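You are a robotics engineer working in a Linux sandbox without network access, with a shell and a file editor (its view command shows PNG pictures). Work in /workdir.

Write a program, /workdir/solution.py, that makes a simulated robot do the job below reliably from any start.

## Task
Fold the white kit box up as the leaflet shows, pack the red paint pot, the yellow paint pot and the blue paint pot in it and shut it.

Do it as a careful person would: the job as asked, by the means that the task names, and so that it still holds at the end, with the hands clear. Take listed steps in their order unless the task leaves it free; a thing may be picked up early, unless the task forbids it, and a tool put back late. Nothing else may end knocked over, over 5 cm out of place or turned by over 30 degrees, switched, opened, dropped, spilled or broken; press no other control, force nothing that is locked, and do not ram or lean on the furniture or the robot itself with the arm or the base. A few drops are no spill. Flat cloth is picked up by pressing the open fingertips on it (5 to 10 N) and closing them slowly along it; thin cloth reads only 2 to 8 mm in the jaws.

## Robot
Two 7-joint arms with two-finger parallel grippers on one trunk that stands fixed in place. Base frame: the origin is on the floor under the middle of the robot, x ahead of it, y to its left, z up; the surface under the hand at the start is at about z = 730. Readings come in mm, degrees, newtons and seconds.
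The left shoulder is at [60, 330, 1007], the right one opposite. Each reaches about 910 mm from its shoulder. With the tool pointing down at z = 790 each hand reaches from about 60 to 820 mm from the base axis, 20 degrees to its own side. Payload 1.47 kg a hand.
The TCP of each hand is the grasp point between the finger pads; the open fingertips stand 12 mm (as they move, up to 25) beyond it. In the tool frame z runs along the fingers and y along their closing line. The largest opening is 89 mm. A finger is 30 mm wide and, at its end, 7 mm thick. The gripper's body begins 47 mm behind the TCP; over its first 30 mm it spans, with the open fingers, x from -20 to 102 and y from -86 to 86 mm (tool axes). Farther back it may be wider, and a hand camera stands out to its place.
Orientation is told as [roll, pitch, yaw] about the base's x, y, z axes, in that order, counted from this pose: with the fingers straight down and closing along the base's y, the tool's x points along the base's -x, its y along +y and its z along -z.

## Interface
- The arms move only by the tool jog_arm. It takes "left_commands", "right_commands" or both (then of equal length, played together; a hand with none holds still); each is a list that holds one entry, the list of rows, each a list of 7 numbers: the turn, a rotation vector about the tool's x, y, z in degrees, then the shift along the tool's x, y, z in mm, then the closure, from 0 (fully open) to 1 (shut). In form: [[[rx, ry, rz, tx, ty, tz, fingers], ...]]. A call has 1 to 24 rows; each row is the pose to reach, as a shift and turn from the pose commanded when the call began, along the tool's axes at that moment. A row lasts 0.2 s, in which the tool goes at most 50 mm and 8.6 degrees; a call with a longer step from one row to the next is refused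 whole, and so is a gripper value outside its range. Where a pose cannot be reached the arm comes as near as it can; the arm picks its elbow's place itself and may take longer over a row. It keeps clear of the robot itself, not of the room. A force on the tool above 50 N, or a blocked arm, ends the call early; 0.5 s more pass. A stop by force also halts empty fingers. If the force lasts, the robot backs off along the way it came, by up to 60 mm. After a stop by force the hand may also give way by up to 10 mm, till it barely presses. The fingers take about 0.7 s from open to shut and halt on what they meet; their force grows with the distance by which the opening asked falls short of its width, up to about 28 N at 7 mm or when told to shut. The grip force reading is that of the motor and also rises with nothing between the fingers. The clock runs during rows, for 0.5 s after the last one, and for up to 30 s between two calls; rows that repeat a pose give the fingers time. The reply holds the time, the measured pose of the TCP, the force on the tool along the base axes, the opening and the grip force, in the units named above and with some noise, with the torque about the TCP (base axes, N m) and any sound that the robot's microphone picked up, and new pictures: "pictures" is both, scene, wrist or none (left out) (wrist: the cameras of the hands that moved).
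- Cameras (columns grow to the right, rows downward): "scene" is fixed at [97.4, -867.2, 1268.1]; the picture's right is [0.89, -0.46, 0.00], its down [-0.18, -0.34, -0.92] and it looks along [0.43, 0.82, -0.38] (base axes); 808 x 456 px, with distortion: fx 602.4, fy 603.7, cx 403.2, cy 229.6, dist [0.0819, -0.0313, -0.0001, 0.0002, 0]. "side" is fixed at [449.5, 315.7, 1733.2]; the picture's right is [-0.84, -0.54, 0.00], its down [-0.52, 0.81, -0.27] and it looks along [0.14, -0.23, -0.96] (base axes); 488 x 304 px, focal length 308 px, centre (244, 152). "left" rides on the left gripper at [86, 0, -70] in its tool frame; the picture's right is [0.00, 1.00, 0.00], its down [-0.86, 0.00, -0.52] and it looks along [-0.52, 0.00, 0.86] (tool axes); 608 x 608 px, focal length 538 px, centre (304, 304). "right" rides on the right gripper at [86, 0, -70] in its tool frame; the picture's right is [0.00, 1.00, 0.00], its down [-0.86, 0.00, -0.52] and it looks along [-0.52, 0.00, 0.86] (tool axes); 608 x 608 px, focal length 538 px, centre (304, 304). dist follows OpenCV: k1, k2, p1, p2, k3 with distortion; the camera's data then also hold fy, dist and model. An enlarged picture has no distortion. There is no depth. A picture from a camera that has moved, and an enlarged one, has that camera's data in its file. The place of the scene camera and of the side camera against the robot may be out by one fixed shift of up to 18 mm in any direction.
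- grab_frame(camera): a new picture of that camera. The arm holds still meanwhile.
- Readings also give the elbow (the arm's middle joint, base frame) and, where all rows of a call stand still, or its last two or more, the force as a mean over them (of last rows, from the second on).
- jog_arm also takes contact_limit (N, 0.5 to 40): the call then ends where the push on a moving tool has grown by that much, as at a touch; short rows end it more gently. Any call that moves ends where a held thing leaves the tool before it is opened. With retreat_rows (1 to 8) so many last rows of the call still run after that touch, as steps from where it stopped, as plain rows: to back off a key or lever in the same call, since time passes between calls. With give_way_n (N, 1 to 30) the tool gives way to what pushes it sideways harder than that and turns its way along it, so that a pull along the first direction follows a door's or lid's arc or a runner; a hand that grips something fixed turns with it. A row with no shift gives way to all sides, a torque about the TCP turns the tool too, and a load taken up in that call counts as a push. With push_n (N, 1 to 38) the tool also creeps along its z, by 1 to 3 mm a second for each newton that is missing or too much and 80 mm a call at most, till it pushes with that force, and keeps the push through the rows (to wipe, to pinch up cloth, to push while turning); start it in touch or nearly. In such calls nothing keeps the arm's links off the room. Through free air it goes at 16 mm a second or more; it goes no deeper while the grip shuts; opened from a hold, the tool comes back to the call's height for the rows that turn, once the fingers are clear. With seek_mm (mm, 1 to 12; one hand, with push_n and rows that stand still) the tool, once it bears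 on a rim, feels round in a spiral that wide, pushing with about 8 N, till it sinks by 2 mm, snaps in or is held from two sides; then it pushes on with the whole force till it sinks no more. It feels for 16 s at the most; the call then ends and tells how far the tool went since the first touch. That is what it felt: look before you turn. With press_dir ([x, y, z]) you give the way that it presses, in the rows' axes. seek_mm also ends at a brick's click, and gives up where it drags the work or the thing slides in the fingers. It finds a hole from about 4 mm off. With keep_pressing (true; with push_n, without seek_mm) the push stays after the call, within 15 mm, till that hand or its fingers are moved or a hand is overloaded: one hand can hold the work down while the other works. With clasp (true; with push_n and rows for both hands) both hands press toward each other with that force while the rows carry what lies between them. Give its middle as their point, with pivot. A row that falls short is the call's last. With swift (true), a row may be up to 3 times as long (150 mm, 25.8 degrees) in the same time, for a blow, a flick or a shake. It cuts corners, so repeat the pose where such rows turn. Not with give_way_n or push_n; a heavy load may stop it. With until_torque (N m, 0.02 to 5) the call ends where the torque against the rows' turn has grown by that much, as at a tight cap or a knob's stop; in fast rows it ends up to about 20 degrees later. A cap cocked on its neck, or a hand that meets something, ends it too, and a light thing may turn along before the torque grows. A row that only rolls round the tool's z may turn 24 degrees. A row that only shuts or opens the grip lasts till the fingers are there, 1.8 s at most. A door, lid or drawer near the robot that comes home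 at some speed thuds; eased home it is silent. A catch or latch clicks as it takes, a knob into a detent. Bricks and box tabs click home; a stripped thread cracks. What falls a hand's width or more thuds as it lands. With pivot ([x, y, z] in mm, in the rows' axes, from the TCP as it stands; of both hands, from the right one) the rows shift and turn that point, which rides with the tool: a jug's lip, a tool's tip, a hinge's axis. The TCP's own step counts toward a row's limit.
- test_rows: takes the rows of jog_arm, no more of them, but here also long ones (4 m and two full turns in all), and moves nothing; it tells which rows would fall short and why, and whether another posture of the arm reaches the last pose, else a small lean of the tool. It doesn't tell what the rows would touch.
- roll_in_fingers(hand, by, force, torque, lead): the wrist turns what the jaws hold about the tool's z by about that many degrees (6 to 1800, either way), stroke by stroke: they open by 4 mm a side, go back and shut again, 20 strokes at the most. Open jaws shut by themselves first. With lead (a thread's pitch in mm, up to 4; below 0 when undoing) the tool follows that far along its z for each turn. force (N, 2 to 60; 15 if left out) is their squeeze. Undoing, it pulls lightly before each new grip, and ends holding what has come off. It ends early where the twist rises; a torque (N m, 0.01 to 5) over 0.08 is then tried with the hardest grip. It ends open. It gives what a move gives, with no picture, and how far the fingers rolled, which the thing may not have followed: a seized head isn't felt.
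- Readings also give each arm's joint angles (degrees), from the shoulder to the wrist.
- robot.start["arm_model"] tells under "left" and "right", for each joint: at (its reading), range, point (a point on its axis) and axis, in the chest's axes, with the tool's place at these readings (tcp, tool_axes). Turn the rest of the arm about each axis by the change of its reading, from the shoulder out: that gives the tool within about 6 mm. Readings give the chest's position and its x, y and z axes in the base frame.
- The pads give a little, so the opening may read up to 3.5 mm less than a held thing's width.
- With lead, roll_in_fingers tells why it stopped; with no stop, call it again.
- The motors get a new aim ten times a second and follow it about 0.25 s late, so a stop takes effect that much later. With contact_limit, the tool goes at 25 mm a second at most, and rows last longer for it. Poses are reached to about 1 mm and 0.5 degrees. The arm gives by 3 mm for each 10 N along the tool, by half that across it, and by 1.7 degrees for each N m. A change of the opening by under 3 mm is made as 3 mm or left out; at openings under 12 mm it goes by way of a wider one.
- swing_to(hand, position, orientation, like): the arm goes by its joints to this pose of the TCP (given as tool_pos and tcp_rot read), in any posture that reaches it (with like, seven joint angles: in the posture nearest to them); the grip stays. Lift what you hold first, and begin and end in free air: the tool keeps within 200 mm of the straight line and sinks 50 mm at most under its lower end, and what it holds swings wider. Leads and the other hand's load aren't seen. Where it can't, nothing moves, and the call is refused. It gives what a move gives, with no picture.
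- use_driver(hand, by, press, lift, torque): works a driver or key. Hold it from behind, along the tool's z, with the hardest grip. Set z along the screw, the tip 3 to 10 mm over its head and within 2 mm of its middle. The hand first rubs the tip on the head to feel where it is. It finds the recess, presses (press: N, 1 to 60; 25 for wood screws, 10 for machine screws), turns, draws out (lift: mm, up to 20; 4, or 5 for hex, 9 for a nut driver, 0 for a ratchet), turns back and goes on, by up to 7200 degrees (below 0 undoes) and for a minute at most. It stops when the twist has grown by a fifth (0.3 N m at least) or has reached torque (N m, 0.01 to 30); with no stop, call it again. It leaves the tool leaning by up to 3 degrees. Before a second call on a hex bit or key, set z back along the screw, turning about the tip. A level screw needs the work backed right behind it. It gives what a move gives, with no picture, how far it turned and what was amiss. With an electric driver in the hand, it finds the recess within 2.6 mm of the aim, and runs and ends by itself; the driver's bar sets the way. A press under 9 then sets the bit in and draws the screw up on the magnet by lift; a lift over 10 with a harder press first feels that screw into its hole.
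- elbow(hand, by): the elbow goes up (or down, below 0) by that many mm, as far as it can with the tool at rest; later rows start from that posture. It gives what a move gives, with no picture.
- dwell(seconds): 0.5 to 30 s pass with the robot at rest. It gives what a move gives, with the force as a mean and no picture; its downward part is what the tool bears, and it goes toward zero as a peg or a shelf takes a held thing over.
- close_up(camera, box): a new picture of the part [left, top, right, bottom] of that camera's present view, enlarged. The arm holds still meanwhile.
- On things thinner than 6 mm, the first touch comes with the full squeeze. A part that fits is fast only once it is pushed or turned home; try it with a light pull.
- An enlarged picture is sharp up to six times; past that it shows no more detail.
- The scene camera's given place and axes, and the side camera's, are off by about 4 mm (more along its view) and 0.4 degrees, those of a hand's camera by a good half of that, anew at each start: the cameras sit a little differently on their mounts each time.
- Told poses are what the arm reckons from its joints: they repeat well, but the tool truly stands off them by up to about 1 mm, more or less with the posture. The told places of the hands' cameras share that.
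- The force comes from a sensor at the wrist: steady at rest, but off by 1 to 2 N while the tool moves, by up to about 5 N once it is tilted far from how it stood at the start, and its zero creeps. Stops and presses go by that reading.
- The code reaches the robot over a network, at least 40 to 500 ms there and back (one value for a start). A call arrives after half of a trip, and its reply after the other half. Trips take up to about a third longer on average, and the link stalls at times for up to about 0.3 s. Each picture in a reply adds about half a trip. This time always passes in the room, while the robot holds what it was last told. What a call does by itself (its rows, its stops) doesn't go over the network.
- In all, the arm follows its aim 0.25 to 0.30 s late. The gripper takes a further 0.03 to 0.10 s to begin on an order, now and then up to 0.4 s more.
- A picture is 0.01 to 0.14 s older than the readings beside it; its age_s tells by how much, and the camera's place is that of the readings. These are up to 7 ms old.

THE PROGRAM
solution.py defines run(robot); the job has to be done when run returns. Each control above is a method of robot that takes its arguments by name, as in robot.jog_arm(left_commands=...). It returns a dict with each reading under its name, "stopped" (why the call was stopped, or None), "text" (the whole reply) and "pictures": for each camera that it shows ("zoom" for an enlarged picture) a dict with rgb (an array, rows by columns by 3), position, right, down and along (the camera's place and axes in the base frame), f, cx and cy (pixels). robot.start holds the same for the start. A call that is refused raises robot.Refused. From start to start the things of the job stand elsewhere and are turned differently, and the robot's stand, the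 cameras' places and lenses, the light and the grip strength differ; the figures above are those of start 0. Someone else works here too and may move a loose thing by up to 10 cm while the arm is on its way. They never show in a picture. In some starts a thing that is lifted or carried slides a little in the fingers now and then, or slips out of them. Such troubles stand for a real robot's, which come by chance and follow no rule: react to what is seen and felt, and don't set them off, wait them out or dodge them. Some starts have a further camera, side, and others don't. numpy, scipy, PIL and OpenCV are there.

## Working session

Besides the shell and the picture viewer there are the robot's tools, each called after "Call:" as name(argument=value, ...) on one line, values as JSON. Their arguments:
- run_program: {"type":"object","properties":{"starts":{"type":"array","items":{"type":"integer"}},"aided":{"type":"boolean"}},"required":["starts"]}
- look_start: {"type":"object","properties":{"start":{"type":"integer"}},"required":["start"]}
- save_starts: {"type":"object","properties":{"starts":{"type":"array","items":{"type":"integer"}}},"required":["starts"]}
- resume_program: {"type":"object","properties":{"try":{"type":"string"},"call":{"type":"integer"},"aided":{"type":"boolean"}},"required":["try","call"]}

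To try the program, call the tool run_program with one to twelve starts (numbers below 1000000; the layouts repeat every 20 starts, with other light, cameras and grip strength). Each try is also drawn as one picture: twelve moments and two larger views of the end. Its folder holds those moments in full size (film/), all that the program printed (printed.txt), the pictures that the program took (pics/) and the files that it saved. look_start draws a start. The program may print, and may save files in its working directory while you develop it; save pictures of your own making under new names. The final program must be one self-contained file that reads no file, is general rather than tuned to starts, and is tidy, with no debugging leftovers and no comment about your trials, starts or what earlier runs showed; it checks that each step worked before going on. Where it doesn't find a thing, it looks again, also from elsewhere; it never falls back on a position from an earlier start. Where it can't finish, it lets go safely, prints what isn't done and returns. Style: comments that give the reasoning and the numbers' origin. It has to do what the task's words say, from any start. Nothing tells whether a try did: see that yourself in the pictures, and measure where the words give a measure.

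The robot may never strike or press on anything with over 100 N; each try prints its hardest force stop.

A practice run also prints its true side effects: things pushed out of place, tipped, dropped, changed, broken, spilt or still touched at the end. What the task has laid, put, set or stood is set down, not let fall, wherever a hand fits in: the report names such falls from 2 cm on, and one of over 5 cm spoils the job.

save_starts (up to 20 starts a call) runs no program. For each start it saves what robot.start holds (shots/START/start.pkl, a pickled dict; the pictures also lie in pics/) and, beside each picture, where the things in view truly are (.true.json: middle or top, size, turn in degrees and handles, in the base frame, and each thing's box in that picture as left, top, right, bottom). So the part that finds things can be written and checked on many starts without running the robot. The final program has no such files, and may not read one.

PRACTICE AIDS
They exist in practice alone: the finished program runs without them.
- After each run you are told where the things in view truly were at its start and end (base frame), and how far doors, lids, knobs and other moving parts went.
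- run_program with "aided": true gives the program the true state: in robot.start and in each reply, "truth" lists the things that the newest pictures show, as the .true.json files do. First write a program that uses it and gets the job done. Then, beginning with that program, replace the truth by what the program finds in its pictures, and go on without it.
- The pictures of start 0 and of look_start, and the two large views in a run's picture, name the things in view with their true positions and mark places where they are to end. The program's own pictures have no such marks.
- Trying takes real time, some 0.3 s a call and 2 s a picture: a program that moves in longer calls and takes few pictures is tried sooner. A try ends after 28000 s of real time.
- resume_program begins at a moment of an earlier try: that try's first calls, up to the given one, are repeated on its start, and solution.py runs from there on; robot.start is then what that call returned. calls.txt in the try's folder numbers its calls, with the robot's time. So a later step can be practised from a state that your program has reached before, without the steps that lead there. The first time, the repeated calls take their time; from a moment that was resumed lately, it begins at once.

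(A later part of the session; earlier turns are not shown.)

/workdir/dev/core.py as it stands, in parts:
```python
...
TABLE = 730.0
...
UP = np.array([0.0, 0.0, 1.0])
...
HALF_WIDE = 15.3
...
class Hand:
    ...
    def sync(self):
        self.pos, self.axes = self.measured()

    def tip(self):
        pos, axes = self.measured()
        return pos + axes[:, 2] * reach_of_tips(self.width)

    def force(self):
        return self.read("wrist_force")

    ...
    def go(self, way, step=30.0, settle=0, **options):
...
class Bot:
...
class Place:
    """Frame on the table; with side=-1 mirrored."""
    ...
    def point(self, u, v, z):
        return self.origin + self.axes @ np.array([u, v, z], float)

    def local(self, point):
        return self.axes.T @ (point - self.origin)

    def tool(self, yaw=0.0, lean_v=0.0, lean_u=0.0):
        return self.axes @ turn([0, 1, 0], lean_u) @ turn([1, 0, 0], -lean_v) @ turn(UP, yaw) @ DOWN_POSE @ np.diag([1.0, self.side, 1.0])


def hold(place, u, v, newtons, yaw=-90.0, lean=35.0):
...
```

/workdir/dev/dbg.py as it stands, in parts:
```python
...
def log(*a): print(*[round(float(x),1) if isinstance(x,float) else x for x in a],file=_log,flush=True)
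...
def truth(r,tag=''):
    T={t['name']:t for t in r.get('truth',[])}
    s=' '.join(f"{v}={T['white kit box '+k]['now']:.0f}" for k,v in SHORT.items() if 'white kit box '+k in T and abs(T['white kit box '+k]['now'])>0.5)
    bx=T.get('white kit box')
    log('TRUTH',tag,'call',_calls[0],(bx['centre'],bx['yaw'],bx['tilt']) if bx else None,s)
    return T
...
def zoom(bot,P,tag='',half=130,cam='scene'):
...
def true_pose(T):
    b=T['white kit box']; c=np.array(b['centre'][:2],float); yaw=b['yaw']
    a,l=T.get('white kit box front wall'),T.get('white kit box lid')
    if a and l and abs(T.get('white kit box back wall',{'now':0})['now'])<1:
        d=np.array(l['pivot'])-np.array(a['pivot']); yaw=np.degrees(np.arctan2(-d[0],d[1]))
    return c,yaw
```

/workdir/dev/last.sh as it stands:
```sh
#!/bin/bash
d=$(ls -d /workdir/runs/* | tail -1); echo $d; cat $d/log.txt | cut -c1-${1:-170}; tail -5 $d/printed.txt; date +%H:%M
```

Call:
run_program(starts=[11], aided=true)

```text
start 11: the program ran to its end; ended at 22 s after 12 calls; force stops 0; side effects: kit box is still touched; kit box right side is still touched; picture: runs/012_start11/film.png
truly, at the start (base frame, mm): white kit box middle [514.0, 169.0, 731.0], turned 4.0 degrees; red paint pot middle [410.0, -97.0, 744.0], turned -21.0 degrees; white kit box inside top [514.0, 171.0, 733.0], turned 4.0 degrees; yellow paint pot middle [524.0, -170.0, 744.0], turned 107.0 degrees; blue paint pot middle [613.0, -211.0, 744.0], turned -79.0 degrees; white kit box left side middle [391.0, 161.0, 731.0], turned to 0.0 degrees (shut 90.0, open 0.0); white kit box inner wall middle [525.0, -3.0, 731.0], turned to -0.0 degrees (shut 90.0, open 0.0); white kit box left front ear middle [399.0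, 49.0, 731.0], turned to -0.0 degrees (shut 90.0, open 0.0); white kit box left back ear middle [384.0, 274.0, 731.0], turned to 0.0 degrees (shut 90.0, open 0.0); white kit box front wall middle [521.0, 56.0, 731.0], turned to -0.0 degrees (shut 90.0, open 0.0); white kit box back wall middle [507.0, 282.0, 731.0], turned to -0.0 degrees (shut 90.0, open 0.0); white kit box wall top middle [523.0, 26.0, 731.0], turned to -0.0 degrees (shut 90.0, open 0.0); white kit box right side middle [637.0, 177.0, 731.0], turned to 0.0 degrees (shut 90.0, open 0.0); white kit box left lid wing middle [387.0, 386.0, 731.0], turned to 0.0 degrees (shut 90.0, open 0.0); white kit box right front ear middle [644.0, 65.0, 731.0], turned to -0.0 degrees (shut 90.0, open 0.0); white kit box right back ear middle [630.0, 289.0, 731.0], turned to 0.0 degrees (shut 90.0, open 0.0)
truly, at the end (base frame, mm): white kit box middle [507.0, 169.0, 731.0], turned 4.0 degrees; red paint pot middle [410.0, -97.0, 744.0], turned -21.0 degrees; white kit box inside top [506.0, 171.0, 733.0], turned 4.0 degrees; yellow paint pot middle [524.0, -170.0, 744.0], turned 107.0 degrees; blue paint pot middle [613.0, -211.0, 744.0], turned -79.0 degrees; white kit box right side middle [629.0, 178.0, 731.0], turned to -0.0 degrees (shut 90.0, open 0.0); white kit box front wall middle [515.0, 56.0, 732.0], turned to 0.0 degrees (shut 90.0, open 0.0); white kit box right back ear middle [621.0, 290.0, 732.0], turned to 0.0 degrees (shut 90.0, open 0.0); white kit box wall top middle [517.0, 26.0, 732.0], turned to -0.0 degrees (shut 90.0, open 0.0); white kit box left front ear middle [392.0, 47.0, 732.0], turned to 0.0 degrees (shut 90.0, open 0.0); white kit box left side middle [384.0, 160.0, 732.0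], turned to 0.0 degrees (shut 90.0, open 0.0); white kit box inner wall middle [520.0, -3.0, 732.0], turned to -0.0 degrees (shut 90.0, open 0.0); white kit box right front ear middle [638.0, 66.0, 732.0], turned to 0.0 degrees (shut 90.0, open 0.0); white kit box back wall middle [498.0, 282.0, 731.0], turned to -0.0 degrees (shut 90.0, open 0.0); white kit box right lid wing middle [602.0, 402.0, 732.0], turned to 0.0 degrees (shut 90.0, open 0.0); kit box leaflet middle [842.0, 154.0, 863.0], turned -88.0 degrees
truly, parts that move: white kit box left side turns from 90 (shut) to 0 (open) degrees: 0 at the start, 0 to 0 on the way, 0 at the end; white kit box inner wall turns from 90 (shut) to 0 (open) degrees: -0 at the start, -0 to -0 on the way, -0 at the end; white kit box left front ear turns from 90 (shut) to 0 (open) degrees: -0 at the start, -0 to -0 on the way, 0 at the end; white kit box left back ear turns from 90 (shut) to 0 (open) degrees: 0 at the start, 0 to 0 on the way, 0 at the end; white kit box front wall turns from 90 (shut) to 0 (open) degrees: -0 at the start, -0 to -0 on the way, 0 at the end; white kit box back wall turns from 90 (shut) to 0 (open) degrees: -0 at the start, -0 to -0 on the way, -0 at the end; white kit box wall top turns from 90 (shut) to 0 (open) degrees: -0 at the start, -0 to -0 on the way, -0 at the end; white kit box right side turns from 90 (shut) to 0 (open) degrees: 0 at the start, 0 to 0 on the way, -0 at the end
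```

```bash
/workdir/dev/last.sh
```

```text
/workdir/runs/012_start11
TRUTH  call 0 ([514.0, 169.0, 731.0], 4.0, 0) 
   press [0.2 0.4 1. ]
   press [-5.7 -3.3 22.9]
   press [-5.  -2.6 28.2]
   press [-3.8 -1.4 31.6]
   press [-1.7  0.2 30.8]
   floor -0.1
TROUBLE no edge
14:15
```

```bash
cd /workdir; echo ------; cat dev/core.py; echo ------; cat dev/dbg.py; echo ------; cat dev/e.py; cat dev/last.sh
```

```text
------
import numpy as np
from scipy.spatial.transform import Rotation

TABLE = 730.0
CARD = 2.7
UP = np.array([0.0, 0.0, 1.0])
DOWN_POSE = np.diag([-1.0, 1.0, -1.0])
SHOULDER = {"left": np.array([60.0, 330.0, 1007.0]), "right": np.array([60.0, -330.0, 1007.0])}
OTHER = {"left": "right", "right": "left"}
OPENING = 88.9
HALF_WIDE = 15.3
HALF_THICK = 6.0


class Trouble(Exception):
    """A step has not worked."""


def turn(axis, degrees):
    axis = np.asarray(axis, float)
    return Rotation.from_rotvec(axis / np.linalg.norm(axis) * np.radians(degrees)).as_matrix()


def reach_of_tips(width):
    # parallelogram links 55 mm long: 24.5 shut, 12 open
    return 24.7 - 55.0 + np.sqrt(55.0 ** 2 - (width / 2 - 9.3) ** 2) + 0.6


class Hand:
    def __init__(self, bot, name):
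        self.bot, self.name = bot, name
        self.sync()
        self.width = float(np.clip(self.read("width"), 0, OPENING))
        self.unpress = None

    def read(self, what):
        return np.array(self.bot.reply[self.name + "_" + what], float)

    def measured(self):
        return self.read("tool_pos"), Rotation.from_euler("xyz", self.read("tcp_rot"), degrees=True).as_matrix() @ DOWN_POSE

    def sync(self):
        self.pos, self.axes = self.measured()

    def tip(self):
        pos, axes = self.measured()
        return pos + axes[:, 2] * reach_of_tips(self.width)

    def force(self):
        return self.read("wrist_force")

    def spread(self, way, step, turn_step=8.0):
        poses, pos, axes, width = [], self.pos, self.axes, self.width
        for tip, to_axes, to_width in way:
            to_pos = tip - to_axes[:, 2] * reach_of_tips(to_width)
            vector = Rotation.from_matrix(axes.T @ to_axes).as_rotvec()
            count = max(1, int(np.ceil(max(np.linalg.norm(to_pos - pos) / step, np.degrees(np.linalg.norm(vector)) / turn_step))))
            for share in np.arange(1, count + 1) / count:
                poses.append((pos + (to_pos - pos) * share, axes @ Rotation.from_rotvec(vector * share).as_matrix(), width + (to_width - width) * share))
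            pos, axes, width = to_pos, to_axes, to_width
        return poses

    def rows(self, poses):
        return [[[*np.degrees(Rotation.from_matrix(self.axes.T @ axes).as_rotvec()).tolist(),
                  *(self.axes.T @ (pos - self.pos)).tolist(), float(np.clip(1 - width / OPENING, 0, 1))]
                 for pos, axes, width in poses]]

    def go(self, way, step=30.0, settle=0, **options):
        poses = self.spread(way, step)
        poses += poses[-1:] * settle
        for first in range(0, len(poses), 24):
            part = poses[first:first + 24]
            reply = self.bot.call("jog_arm", **{self.name + "_commands": self.rows(part)}, pictures="none", **options)
            self.pos, self.axes, self.width = part[-1]
            if reply["stopped"]:
                self.sync()
                if "contact_limit" in options:
                    return True
                raise Trouble(reply["stopped"])
            if "out of reach" in reply["text"]:
                self.sync()
                raise Trouble([l for l in reply["text"].split("\n") if "out of reach" in l][0])
        return False

    def aim(self):
        return self.pos + self.axes[:, 2] * reach_of_tips(self.width)

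    def shift(self, by, step=30.0, **options):
        return self.go([(self.aim() + by, self.axes, self.width)], step, **options)

    def press(self, newtons):
        """From just above the card."""
        free = self.force()
        if not self.shift(-16 * UP, 2.5, contact_limit=4):
            raise Trouble("nothing to press on")
        self.unpress = self.aim()
        out = self.pos - SHOULDER[self.name]
        soft = np.cross(out, np.cross(UP, out))
        soft /= np.linalg.norm(soft)
        give = 0.3 * np.outer(soft, soft) + 0.2 * np.eye(3)
        for _ in range(7):
            missing = newtons * UP - (self.force() - free)
            log("   press", np.round(self.force() - free, 1))
            if abs(missing[2]) < 0.12 * newtons and np.hypot(*missing[:2]) < 2.0:
                break
            self.shift(-give @ missing, 4.0, settle=2)

    def release(self, lift=70.0):
        self.go([(self.unpress, self.axes, self.width), (self.unpress + 8 * UP, self.axes, self.width)], 5.0)
        self.unpress = None
        self.shift(lift * UP)
        self.sync()


class Bot:
    def __init__(self, robot):
        self.robot, self.reply = robot, robot.start
        self.hands = {name: Hand(self, name) for name in SHOULDER}

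    def call(self, what, **arguments):
        self.reply = getattr(self.robot, what)(**arguments)
        note(self.reply)
        return self.reply


class Place:
    """Frame on the table; with side=-1 mirrored."""
    def __init__(self, bot, centre, yaw, side=1):
        self.origin = np.array([centre[0], centre[1], TABLE])
        self.side = side
        self.axes = turn(UP, yaw) @ np.diag([1.0, side, 1.0])
        self.worker = bot.hands["left" if side > 0 else "right"]
        self.holder = bot.hands[OTHER[self.worker.name]]

    def point(self, u, v, z):
        return self.origin + self.axes @ np.array([u, v, z], float)

    def local(self, point):
        return self.axes.T @ (point - self.origin)

    def tool(self, yaw=0.0, lean_v=0.0, lean_u=0.0):
        return self.axes @ turn([0, 1, 0], lean_u) @ turn([1, 0, 0], -lean_v) @ turn(UP, yaw) @ DOWN_POSE @ np.diag([1.0, self.side, 1.0])


def hold(place, u, v, newtons, yaw=-90.0, lean=35.0):
    hand, axes = place.holder, place.tool(yaw, -lean)
    corner = HALF_WIDE if abs(yaw) % 180 == 90 else HALF_THICK
    low = CARD + corner * np.sin(np.radians(lean))
    hand.go([(place.point(u, v - 20, 100), axes, 0.0)])
    hand.go([(place.point(u, v, 60), axes, 0.0), (place.point(u, v, low + 6), axes, 0.0)], 20)
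    hand.press(newtons)


def prise(hand, hinge, out, length, axes, to=55.0):
    def at(a, z):
        return hinge + out * (a + HALF_WIDE) + UP * z, axes, 0.0
    hand.go([at(length + 6, 90)])
    hand.go([at(length + 6, 5)], 20, settle=1)
    hand.sync()
    free = hand.force()
    hand.go([at(length + 6, -5)], 2.0, contact_limit=3)
    floor = hand.tip()[2] - TABLE
    log("   floor", floor)
    if not hand.go([at(length - 8, floor)], 2.0, contact_limit=6):
        raise Trouble("no edge")
    edge = (hand.tip() - hinge) @ out - HALF_WIDE
    log("   edge", edge - length, hand.tip()[2] - TABLE, hand.force() - free)
    give = 0.0
    for _ in range(4):
        missing = PRELOAD - (hand.force() - free) @ out
        if missing < 2.0:
            break
        give += 0.4 * missing
        hand.go([at(edge - give, floor)], 2.0, settle=2)
        log("   preload", give, hand.force() - free, hand.tip()[2] - TABLE)
    arc = [at(edge - length + (length - give) * np.cos(t), floor + (length - give) * np.sin(t)) for t in np.radians(np.linspace(0, to, 12)[1:])]
    hand.go(arc, settle=1)
    log("   top", hand.force() - free, (hand.tip() - hinge) @ out - HALF_WIDE, hand.tip()[2] - TABLE)
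    hand.go([at(length * 0.9, length * 0.75), at(length + 8, length * 0.75)], 8)
    return edge - length


def fold_over(hand, hinge, out, length, axes, angle, radius):
    def at(a, z):
        return hinge + out * (a + HALF_WIDE) + UP * z, axes, 0.0
    half = CARD / 2
    def on(t):
        t = np.radians(t)
        if t < np.pi / 2:
            return at(length * np.cos(t) + half * np.sin(t), max(5.0, half + length * np.sin(t) - (length - radius)))
        return at(radius * np.cos(t) + half * np.sin(t), half + radius * np.sin(t) - half * np.cos(t))
    free = hand.force()
    hand.go([at(length + 8, 5)], 15)
    hand.go([on(t) for t in np.arange(15, 91, 7.5)], settle=1)
    log("   upright", hand.force() - free)
    hand.go([on(t) for t in np.linspace(90, angle, 10)[1:]], settle=2)
    log("   folded", hand.force() - free, (hand.tip() - hinge) @ out - HALF_WIDE, hand.tip()[2] - TABLE)
    hand.go([on(t) for t in np.linspace(angle, 60, 10)[1:]] + [at(length * 0.6, 90)], 20)


def fold_ear(place, sign, angle):
    hand, axes = place.worker, place.tool(0)
    hinge = np.array([98.5, 83.2])
    def on(t, radius=43.0):
        t = np.radians(t)
        along, normal = np.array([-np.sin(t), np.cos(t)]), np.array([np.cos(t), np.sin(t)])
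        corner = np.array([HALF_WIDE * np.clip(3 * normal[0], -1, 1), HALF_THICK * np.clip(3 * normal[1], -1, 1)])
        a, b = hinge + along * radius + normal * CARD / 2 + corner
        return place.point(sign * a, b, 10), axes, 0.0
    first = place.point(sign * 140, 126, 10)
    hand.go([(first + 80 * UP, axes, 0.0), (first, axes, 0.0)], 20)
    free = hand.force()
    hand.go([on(t) for t in np.linspace(0, angle, 20)], 8, settle=2)
    log("   ear", hand.force() - free, place.local(hand.tip()))
    back = [on(t) for t in np.linspace(angle, 75, 10)[1:]]
    hand.go(back + [(back[-1][0] + 80 * UP, axes, 0.0)], 20)

PRELOAD = 13.0
------
import sys, numpy as np
np.set_printoptions(suppress=True,precision=1)
sys.path.insert(0,'/workdir/dev')
_log=open('log.txt','w')
def log(*a): print(*[round(float(x),1) if isinstance(x,float) else x for x in a],file=_log,flush=True)
_calls=[0]
def note(r):
    _calls[0]+=1
    for l in r['text'].split('\n'):
        k=l.split(':')[0]
        if not (k in ('time','chest position','chest axes') or k.startswith(('left_','right_')) or 'joints allow' in k or 'as much as was asked' in l or 'of its own' in l): log('  NOTE',l[:200])
SHORT={'left side':'LS','right side':'RS','left back ear':'LBE','left front ear':'LFE','right back ear':'RBE','right front ear':'RFE','back wall':'BW','front wall':'FW','wall top':'WT','inner wall':'IW','lid':'LID','left lid wing':'LW','right lid wing':'RW','lid flap':'LF'}
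def truth(r,tag=''):
    T={t['name']:t for t in r.get('truth',[])}
    s=' '.join(f"{v}={T['white kit box '+k]['now']:.0f}" for k,v in SHORT.items() if 'white kit box '+k in T and abs(T['white kit box '+k]['now'])>0.5)
    bx=T.get('white kit box')
    log('TRUTH',tag,'call',_calls[0],(bx['centre'],bx['yaw'],bx['tilt']) if bx else None,s)
    return T
_cams={}
def zoom(bot,P,tag='',half=130,cam='scene'):
    from vis import project
    if cam not in _cams:
        pics=bot.robot.start.get('pictures') or {}
        _cams[cam]=pics[cam] if cam in pics else bot.robot.grab_frame(camera=cam)['pictures'][cam]
        if cam not in pics: _calls[0]+=1
    c=_cams[cam]
    q=project(c,P); H,W=c['rgb'].shape[:2]; hh=half*H/W
    q=np.clip(q,[half,hh],[W-half,H-hh]); _calls[0]+=1
    return truth(bot.robot.close_up(camera=cam,box=[int(q[0]-half),int(q[1]-hh),int(q[0]+half),int(q[1]+hh)]),tag)
def true_pose(T):
    b=T['white kit box']; c=np.array(b['centre'][:2],float); yaw=b['yaw']
    a,l=T.get('white kit box front wall'),T.get('white kit box lid')
    if a and l and abs(T.get('white kit box back wall',{'now':0})['now'])<1:
        d=np.array(l['pivot'])-np.array(a['pivot']); yaw=np.degrees(np.arctan2(-d[0],d[1]))
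    return c,yaw
------
def run(robot):
    bot=Bot(robot)
    c,yaw=true_pose(truth(robot.start))
    try:
        P=Place(bot,c,yaw)
        for sign in (1,-1):
            P.worker.go([(P.point(sign*150,120,130),P.tool(0),0.0)])
            hold(P,-sign*35,-45,32)
            hinge,out=P.point(sign*96.5,45,0),sign*P.axes[:,0]
            off=prise(P.worker,hinge,out,53,P.tool(0))
            zoom(bot,P.point(0,0,30),'prised')
            fold_over(P.worker,hinge+off*out,out,53,P.tool(0),140,42)
            c,yaw=true_pose(zoom(bot,P.point(0,0,30),'folded'))
            P.holder.release()
            P=Place(bot,c,yaw)
        for side in (1,-1):
            P=Place(bot,c,yaw,side)
            P.worker.go([(P.point(0,200,130),P.tool(0),0.0)])
            hold(P,0,-115,15)
            for sign in (1,-1):
                fold_ear(P,sign,168)
                c,yaw=true_pose(zoom(bot,P.point(0,0,30),'ear'))
            P.holder.release()
    except Trouble as e:
        log('TROUBLE',e)
#!/bin/bash
d=$(ls -d /workdir/runs/* | tail -1); echo $d; cat $d/log.txt | cut -c1-${1:-170}; tail -5 $d/printed.txt; date +%H:%M
```

```bash
cd /workdir; ls runs; ls runs/012_start11 runs/012_start11/*/ | head -60; cat runs/012_start11/log.txt | cut -c1-260; cat dev/vis.py dev/mont.py
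```

```text
002_start7
003_start9
004_start9
005_start9
006_start9
007_start13
008_start13
009_start13
010_start13
011_start13
012_start11
runs/012_start11:
calls.txt
film
film.png
log.txt
pics
printed.txt
solution.py

runs/012_start11/film/:
00_0s.png
01_0s.png
02_6s.png
03_6s.png
04_12s.png
05_12s.png
06_17s.png
07_17s.png
08_22s.png
09_22s.png
10_22s.png
11_22s.png

runs/012_start11/pics/:
000_left.json
000_left.png
000_right.json
000_right.png
000_scene.json
000_scene.png
000_side.json
000_side.png
TRUTH  call 0 ([514.0, 169.0, 731.0], 4.0, 0) 
   press [0.2 0.4 1. ]
   press [-5.7 -3.3 22.9]
   press [-5.  -2.6 28.2]
   press [-3.8 -1.4 31.6]
   press [-1.7  0.2 30.8]
   floor -0.1
TROUBLE no edge
import json,numpy as np,cv2
from PIL import Image
def load(f):
    d=json.load(open(f[:-4]+'.json')); d={k:(np.array(v) if isinstance(v,list) else v) for k,v in d.items()}
    d['rgb']=np.array(Image.open(f).convert('RGB')); return d
def project(c,P):
    d=np.asarray(P,float)-c['position']; z=d@c['along']; x=d@c['right']/z; y=d@c['down']/z
    if 'dist' in c:
        k1,k2,p1,p2,k3=c['dist']; r2=x*x+y*y; f=1+k1*r2+k2*r2*r2+k3*r2**3
        x,y=x*f+2*p1*x*y+p2*(r2+2*x*x),y*f+p1*(r2+2*y*y)+2*p2*x*y
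    return np.stack([c['cx']+c['f']*x,c['cy']+c.get('fy',c['f'])*y],-1)
def ortho(c,o,ex,ey,w,h,s):
    X,Y=np.meshgrid(np.arange(w*s)/s,np.arange(h*s)/s)
    P=np.array(o)+X[...,None]*np.array(ex)+Y[...,None]*np.array(ey)
    q=(project(c,P)-0.5).astype(np.float32)
    return cv2.remap(c['rgb'],q[...,0],q[...,1],cv2.INTER_CUBIC)
import sys,glob
from PIL import Image, ImageDraw
# usage: mont.py cols width files...
cols=int(sys.argv[1]); W=int(sys.argv[2]); fs=sys.argv[3:]
ims=[Image.open(f).convert('RGB') for f in fs]
ims=[im.resize((W,int(im.size[1]*W/im.size[0])),Image.LANCZOS) for im in ims]
rows=[ims[i:i+cols] for i in range(0,len(ims),cols)]
H=[max(im.size[1] for im in r) for r in rows]
M=Image.new('RGB',(W*cols,sum(H)))
y=0;k=0
for r,h in zip(rows,H):
    for i,im in enumerate(r):
        M.paste(im,(i*W,y)); ImageDraw.Draw(M).text((i*W+3,y+3),fs[k].split('/')[-1][:-4],fill=(255,255,0)); k+=1
    y+=h
M.save('/workdir/dev/v.png')
```

```bash
cd /workdir; cat runs/012_start11/calls.txt | cut -c1-300; cat runs/012_start11/printed.txt | cut -c1-400 | tail -30
```

```text
1 3.0 s jog_arm
2 6.3 s jog_arm
3 8.1 s jog_arm
4 9.7 s jog_arm
5 11.5 s jog_arm
6 13.0 s jog_arm
7 14.2 s jog_arm
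8 15.4 s jog_arm
9 16.7 s jog_arm
10 18.5 s jog_arm
11 20.1 s jog_arm
12 22.4 s jog_arm
```

View /workdir/runs/012_start11/film.png

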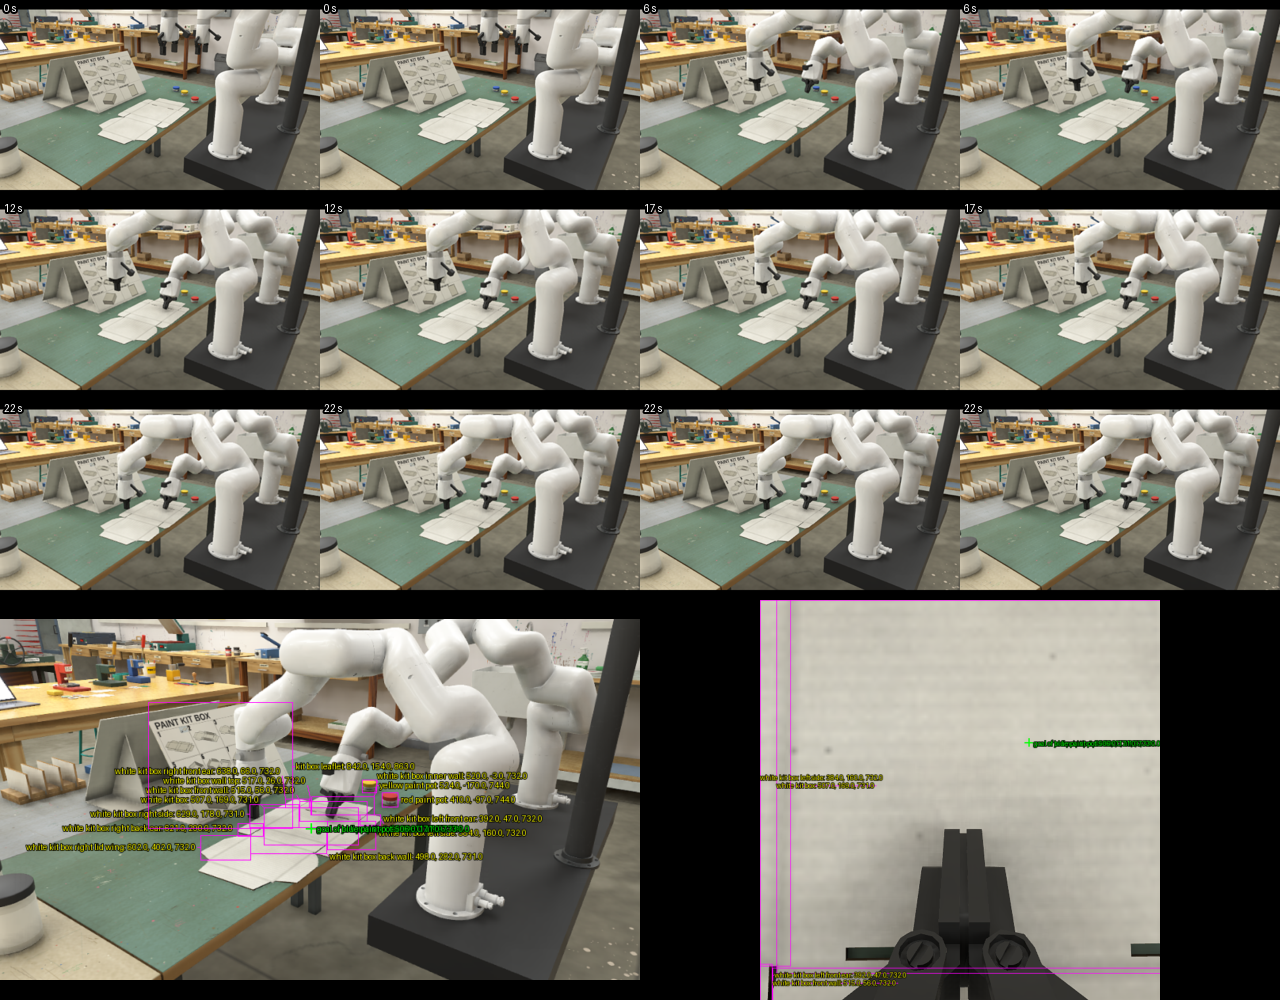

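```bash
cd /workdir; cat > dev/e.py <<'EOF'
def run(robot):
    bot=Bot(robot)
    c,yaw=true_pose(truth(robot.start))
    try:
        P=Place(bot,c,yaw)
        sign=1
        P.worker.go([(P.point(sign*150,120,130),P.tool(0),0.0)])
        hold(P,-sign*35,-45,32)
        zoom(bot,P.point(0,0,30),'held')
        hinge,out=P.point(sign*96.5,45,0),sign*P.axes[:,0]
        hand=P.worker; axes=P.tool(0); length=53
        def at(a, z):
            return hinge + out * (a + HALF_WIDE) + UP * z, axes, 0.0
        hand.go([at(length + 6, 90)])
        hand.go([at(length + 6, 5)], 20, settle=1)
        hand.sync()
        free = hand.force()
        hand.go([at(length + 6, -5)], 2.0, contact_limit=3)
        floor = hand.tip()[2] - TABLE
        log("   floor", floor, hand.force()-free)
        zoom(bot,P.point(0,0,30),'floor')
        for a in np.arange(4,-14,-2.0):
            hand.go([at(length+a,floor)],2.0,settle=2)
            log(a,hand.force()-free,(hand.tip() - hinge) @ out - HALF_WIDE-length,hand.tip()[2]-TABLE,P.holder.force(),P.local(P.holder.tip()))
            if a%4==0: zoom(bot,P.point(0,0,30),'push')
    except Trouble as e:
        log('TROUBLE',e)
EOF
cat dev/dbg.py dev/core.py dev/e.py > solution.py
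```

```text
(no output)
```

Call:
run_program(starts=[11], aided=true)

```text
start 11: the program ran to its end; ended at 34 s after 27 calls; force stops 0; side effects: kit box is still touched; kit box right side is still touched; picture: runs/013_start11/film.png
truly, at the start (base frame, mm): white kit box middle [514.0, 169.0, 731.0], turned 4.0 degrees; red paint pot middle [410.0, -97.0, 744.0], turned -21.0 degrees; white kit box inside top [514.0, 171.0, 733.0], turned 4.0 degrees; yellow paint pot middle [524.0, -170.0, 744.0], turned 107.0 degrees; blue paint pot middle [613.0, -211.0, 744.0], turned -79.0 degrees; white kit box left side middle [391.0, 161.0, 731.0], turned to 0.0 degrees (shut 90.0, open 0.0); white kit box inner wall middle [525.0, -3.0, 731.0], turned to -0.0 degrees (shut 90.0, open 0.0); white kit box left front ear middle [399.0, 49.0, 731.0], turned to -0.0 degrees (shut 90.0, open 0.0); white kit box left back ear middle [384.0, 274.0, 731.0], turned to 0.0 degrees (shut 90.0, open 0.0); white kit box front wall middle [521.0, 56.0, 731.0], turned to -0.0 degrees (shut 90.0, open 0.0); white kit box back wall middle [507.0, 282.0, 731.0], turned to -0.0 degrees (shut 90.0, open 0.0); white kit box wall top middle [523.0, 26.0, 731.0], turned to -0.0 degrees (shut 90.0, open 0.0); white kit box right side middle [637.0, 177.0, 731.0], turned to 0.0 degrees (shut 90.0, open 0.0); white kit box left lid wing middle [387.0, 386.0, 731.0], turned to 0.0 degrees (shut 90.0, open 0.0); white kit box right front ear middle [644.0, 65.0, 731.0], turned to -0.0 degrees (shut 90.0, open 0.0); white kit box right back ear middle [630.0, 289.0, 731.0], turned to 0.0 degrees (shut 90.0, open 0.0)
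truly, at the end (base frame, mm): white kit box middle [505.0, 168.0, 731.0], turned 5.0 degrees; red paint pot middle [410.0, -97.0, 744.0], turned -21.0 degrees; white kit box inside top [505.0, 170.0, 733.0], turned 5.0 degrees; yellow paint pot middle [524.0, -170.0, 744.0], turned 107.0 degrees; blue paint pot middle [613.0, -211.0, 744.0], turned -79.0 degrees; white kit box right side middle [628.0, 179.0, 732.0], turned to 0.0 degrees (shut 90.0, open 0.0); white kit box front wall middle [515.0, 56.0, 732.0], turned to 0.0 degrees (shut 90.0, open 0.0); white kit box right back ear middle [618.0, 291.0, 732.0], turned to 0.0 degrees (shut 90.0, open 0.0); white kit box wall top middle [518.0, 26.0, 732.0], turned to -0.0 degrees (shut 90.0, open 0.0); white kit box left front ear middle [392.0, 46.0, 732.0], turned to 0.0 degrees (shut 90.0, open 0.0); white kit box left side middle [383.0, 158.0, 732.0], turned to 0.0 degrees (shut 90.0, open 0.0); white kit box inner wall middle [520.0, -3.0, 732.0], turned to -0.0 degrees (shut 90.0, open 0.0); white kit box right front ear middle [638.0, 67.0, 732.0], turned to 0.0 degrees (shut 90.0, open 0.0); white kit box back wall middle [496.0, 281.0, 731.0], turned to 0.0 degrees (shut 90.0, open 0.0); white kit box right lid wing middle [598.0, 402.0, 732.0], turned to 0.0 degrees (shut 90.0, open 0.0); kit box leaflet middle [842.0, 154.0, 863.0], turned -88.0 degrees
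truly, parts that move: white kit box left side turns from 90 (shut) to 0 (open) degrees: 0 at the start, 0 to 0 on the way, 0 at the end; white kit box inner wall turns from 90 (shut) to 0 (open) degrees: -0 at the start, -0 to -0 on the way, -0 at the end; white kit box left front ear turns from 90 (shut) to 0 (open) degrees: -0 at the start, -0 to -0 on the way, 0 at the end; white kit box left back ear turns from 90 (shut) to 0 (open) degrees: 0 at the start, 0 to 0 on the way, 0 at the end; white kit box front wall turns from 90 (shut) to 0 (open) degrees: -0 at the start, -0 to -0 on the way, 0 at the end; white kit box back wall turns from 90 (shut) to 0 (open) degrees: -0 at the start, -0 to -0 on the way, 0 at the end; white kit box wall top turns from 90 (shut) to 0 (open) degrees: -0 at the start, -0 to -0 on the way, -0 at the end; white kit box right side turns from 90 (shut) to 0 (open) degrees: 0 at the start, 0 to 0.1 on the way, 0 at the end
```

```bash
/workdir/dev/last.sh
```

```text
/workdir/runs/013_start11
TRUTH  call 0 ([514.0, 169.0, 731.0], 4.0, 0) 
   press [0.2 0.4 1. ]
   press [-5.7 -3.3 22.9]
   press [-5.  -2.6 28.2]
   press [-3.8 -1.4 31.6]
   press [-1.7  0.2 30.8]
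TRUTH held call 9 ([515.0, 170.0, 731.0], 4.0, 0) 
   floor -0.1 [-0.3 -0.1  0.5]
TRUTH floor call 13 ([515.0, 170.0, 731.0], 4.0, 0) 
4.0 [0.1 0.  0.1] 5.2 0.1 [-1.5 -0.3  2.6] [-34.4 -45.4  11.9]
TRUTH push call 15 ([515.0, 170.0, 731.0], 4.0, 0) 
2.0 [0.2 0.1 0.1] 2.6 -0.0 [-1.3 -0.1  2.6] [-34.4 -45.4  11.9]
0.0 [1.  0.5 0.1] 0.6 -0.2 [-1.4  0.   2.7] [-34.2 -45.2  12. ]
TRUTH push call 18 ([515.0, 170.0, 731.0], 4.0, 0) 
-2.0 [2.7 1.  0.2] -0.4 -0.1 [-1.7 -0.3  2.8] [-34.2 -45.3  12. ]
-4.0 [3.4 1.7 0.3] -1.6 0.3 [-1.8 -0.4  2.9] [-34.3 -45.4  11.9]
TRUTH push call 21 ([513.0, 170.0, 731.0], 4.0, 0) 
-6.0 [3.4 1.7 0.3] -4.3 -0.0 [-1.7 -0.7  3.2] [-34.3 -45.6  11.9]
-8.0 [3.2 1.8 0.6] -6.1 -0.1 [-1.6 -0.6  3. ] [-34.2 -45.6  11.9]
TRUTH push call 24 ([509.0, 169.0, 731.0], 5.0, 0) 
-10.0 [3.5 1.8 0.6] -8.0 -0.1 [-1.6 -0.8  3.3] [-34.2 -45.8  11.8]
-12.0 [3.5 2.  0.7] -9.7 -0.0 [-1.7 -0.7  3.2] [-34.3 -45.6  11.9]
TRUTH push call 27 ([505.0, 168.0, 731.0], 5.0, 0) 
14:20
```

```bash
cd /workdir; cat > dev/e.py <<'EOF'
def run(robot):
    bot=Bot(robot)
    c,yaw=true_pose(truth(robot.start))
    try:
        P=Place(bot,c,yaw)
        sign=1
        hinge,out=P.point(sign*96.5,45,0),sign*P.axes[:,0]
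        hand=P.worker; axes=P.tool(0); length=53
        def at(a, z):
            return hinge + out * (a + HALF_WIDE) + UP * z, axes, 0.0
        hand.go([at(length + 6, 90)])
        hand.go([at(length + 6, 5)], 20, settle=1)
        free = hand.force()
        hand.go([at(length + 6, -5)], 2.0, contact_limit=3)
        floor = hand.tip()[2] - TABLE
        log("   floor", floor, hand.force()-free)
        hold(P,-sign*35,-45,32)
        def st(tag): log(tag,hand.force()-free,(hand.tip() - hinge) @ out - HALF_WIDE-length,hand.tip()[2]-TABLE,P.holder.force(),P.local(P.holder.tip()))
        for a in np.arange(2,-14,-2.0):
            hand.go([at(length+a,floor)],2.0,settle=2)
            st(a)
            if (hand.force()-free)@out>13: break
        zoom(bot,P.point(0,0,30),'push')
        r=length+a
        for t in np.radians([3,6,9,12,16,20,25,30,40,50]):
            hand.go([at(r*np.cos(t),floor+r*np.sin(t))],2.0,settle=2)
            st(np.degrees(t))
            if round(np.degrees(t)) in (9,20,50): zoom(bot,P.point(100,0,30),'lift',half=60)
    except Trouble as e:
        log('TROUBLE',e)
EOF
cat dev/dbg.py dev/core.py dev/e.py > solution.py
```

```text
(no output)
```

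Call:
run_program(starts=[11], aided=true)

```text
start 11: the program ran to its end; ended at 47 s after 33 calls; force stops 0; side effects: kit box is still touched; picture: runs/014_start11/film.png
truly, at the start (base frame, mm): white kit box middle [514.0, 169.0, 731.0], turned 4.0 degrees; red paint pot middle [410.0, -97.0, 744.0], turned -21.0 degrees; white kit box inside top [514.0, 171.0, 733.0], turned 4.0 degrees; yellow paint pot middle [524.0, -170.0, 744.0], turned 107.0 degrees; blue paint pot middle [613.0, -211.0, 744.0], turned -79.0 degrees; white kit box left side middle [391.0, 161.0, 731.0], turned to 0.0 degrees (shut 90.0, open 0.0); white kit box inner wall middle [525.0, -3.0, 731.0], turned to -0.0 degrees (shut 90.0, open 0.0); white kit box left front ear middle [399.0, 49.0, 731.0], turned to -0.0 degrees (shut 90.0, open 0.0); white kit box left back ear middle [384.0, 274.0, 731.0], turned to 0.0 degrees (shut 90.0, open 0.0); white kit box front wall middle [521.0, 56.0, 731.0], turned to -0.0 degrees (shut 90.0, open 0.0); white kit box back wall middle [507.0, 282.0, 731.0], turned to -0.0 degrees (shut 90.0, open 0.0); white kit box wall top middle [523.0, 26.0, 731.0], turned to -0.0 degrees (shut 90.0, open 0.0); white kit box right side middle [637.0, 177.0, 731.0], turned to 0.0 degrees (shut 90.0, open 0.0); white kit box left lid wing middle [387.0, 386.0, 731.0], turned to 0.0 degrees (shut 90.0, open 0.0); white kit box right front ear middle [644.0, 65.0, 731.0], turned to -0.0 degrees (shut 90.0, open 0.0); white kit box right back ear middle [630.0, 289.0, 731.0], turned to 0.0 degrees (shut 90.0, open 0.0)
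truly, at the end (base frame, mm): white kit box middle [510.0, 170.0, 731.0], turned 6.0 degrees; red paint pot middle [410.0, -97.0, 744.0], turned -21.0 degrees; white kit box inside top [510.0, 172.0, 733.0], turned 6.0 degrees; yellow paint pot middle [524.0, -170.0, 744.0], turned 107.0 degrees; blue paint pot middle [613.0, -211.0, 744.0], turned -79.0 degrees; white kit box right side middle [633.0, 182.0, 733.0], turned to 3.6 degrees (shut 90.0, open 0.0); white kit box front wall middle [521.0, 58.0, 731.0], turned to 0.0 degrees (shut 90.0, open 0.0); white kit box right back ear middle [622.0, 294.0, 733.0], turned to -0.0 degrees (shut 90.0, open 0.0); white kit box wall top middle [524.0, 28.0, 732.0], turned to -0.0 degrees (shut 90.0, open 0.0); white kit box left front ear middle [399.0, 46.0, 732.0], turned to 0.0 degrees (shut 90.0, open 0.0); white kit box left side middle [388.0, 158.0, 731.0], turned to 0.0 degrees (shut 90.0, open 0.0); white kit box inner wall middle [527.0, -1.0, 732.0], turned to -0.0 degrees (shut 90.0, open 0.0); white kit box right front ear middle [644.0, 70.0, 733.0], turned to 0.0 degrees (shut 90.0, open 0.0); white kit box back wall middle [499.0, 283.0, 731.0], turned to 0.0 degrees (shut 90.0, open 0.0); white kit box right lid wing middle [601.0, 405.0, 732.0], turned to 0.0 degrees (shut 90.0, open 0.0); white kit box left back ear middle [377.0, 271.0, 732.0], turned to 0.0 degrees (shut 90.0, open 0.0)
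truly, parts that move: white kit box left side turns from 90 (shut) to 0 (open) degrees: 0 at the start, 0 to 0 on the way, 0 at the end; white kit box inner wall turns from 90 (shut) to 0 (open) degrees: -0 at the start, -0 to -0 on the way, -0 at the end; white kit box left front ear turns from 90 (shut) to 0 (open) degrees: -0 at the start, -0 to -0 on the way, 0 at the end; white kit box left back ear turns from 90 (shut) to 0 (open) degrees: 0 at the start, 0 to 0 on the way, 0 at the end; white kit box front wall turns from 90 (shut) to 0 (open) degrees: -0 at the start, -0 to -0 on the way, 0 at the end; white kit box back wall turns from 90 (shut) to 0 (open) degrees: -0 at the start, -0 to -0 on the way, 0 at the end; white kit box wall top turns from 90 (shut) to 0 (open) degrees: -0 at the start, -0 to -0 on the way, -0 at the end; white kit box right side turns from 90 (shut) to 0 (open) degrees: 0 at the start, 0 to 17.9 on the way, 3.6 at the end
```

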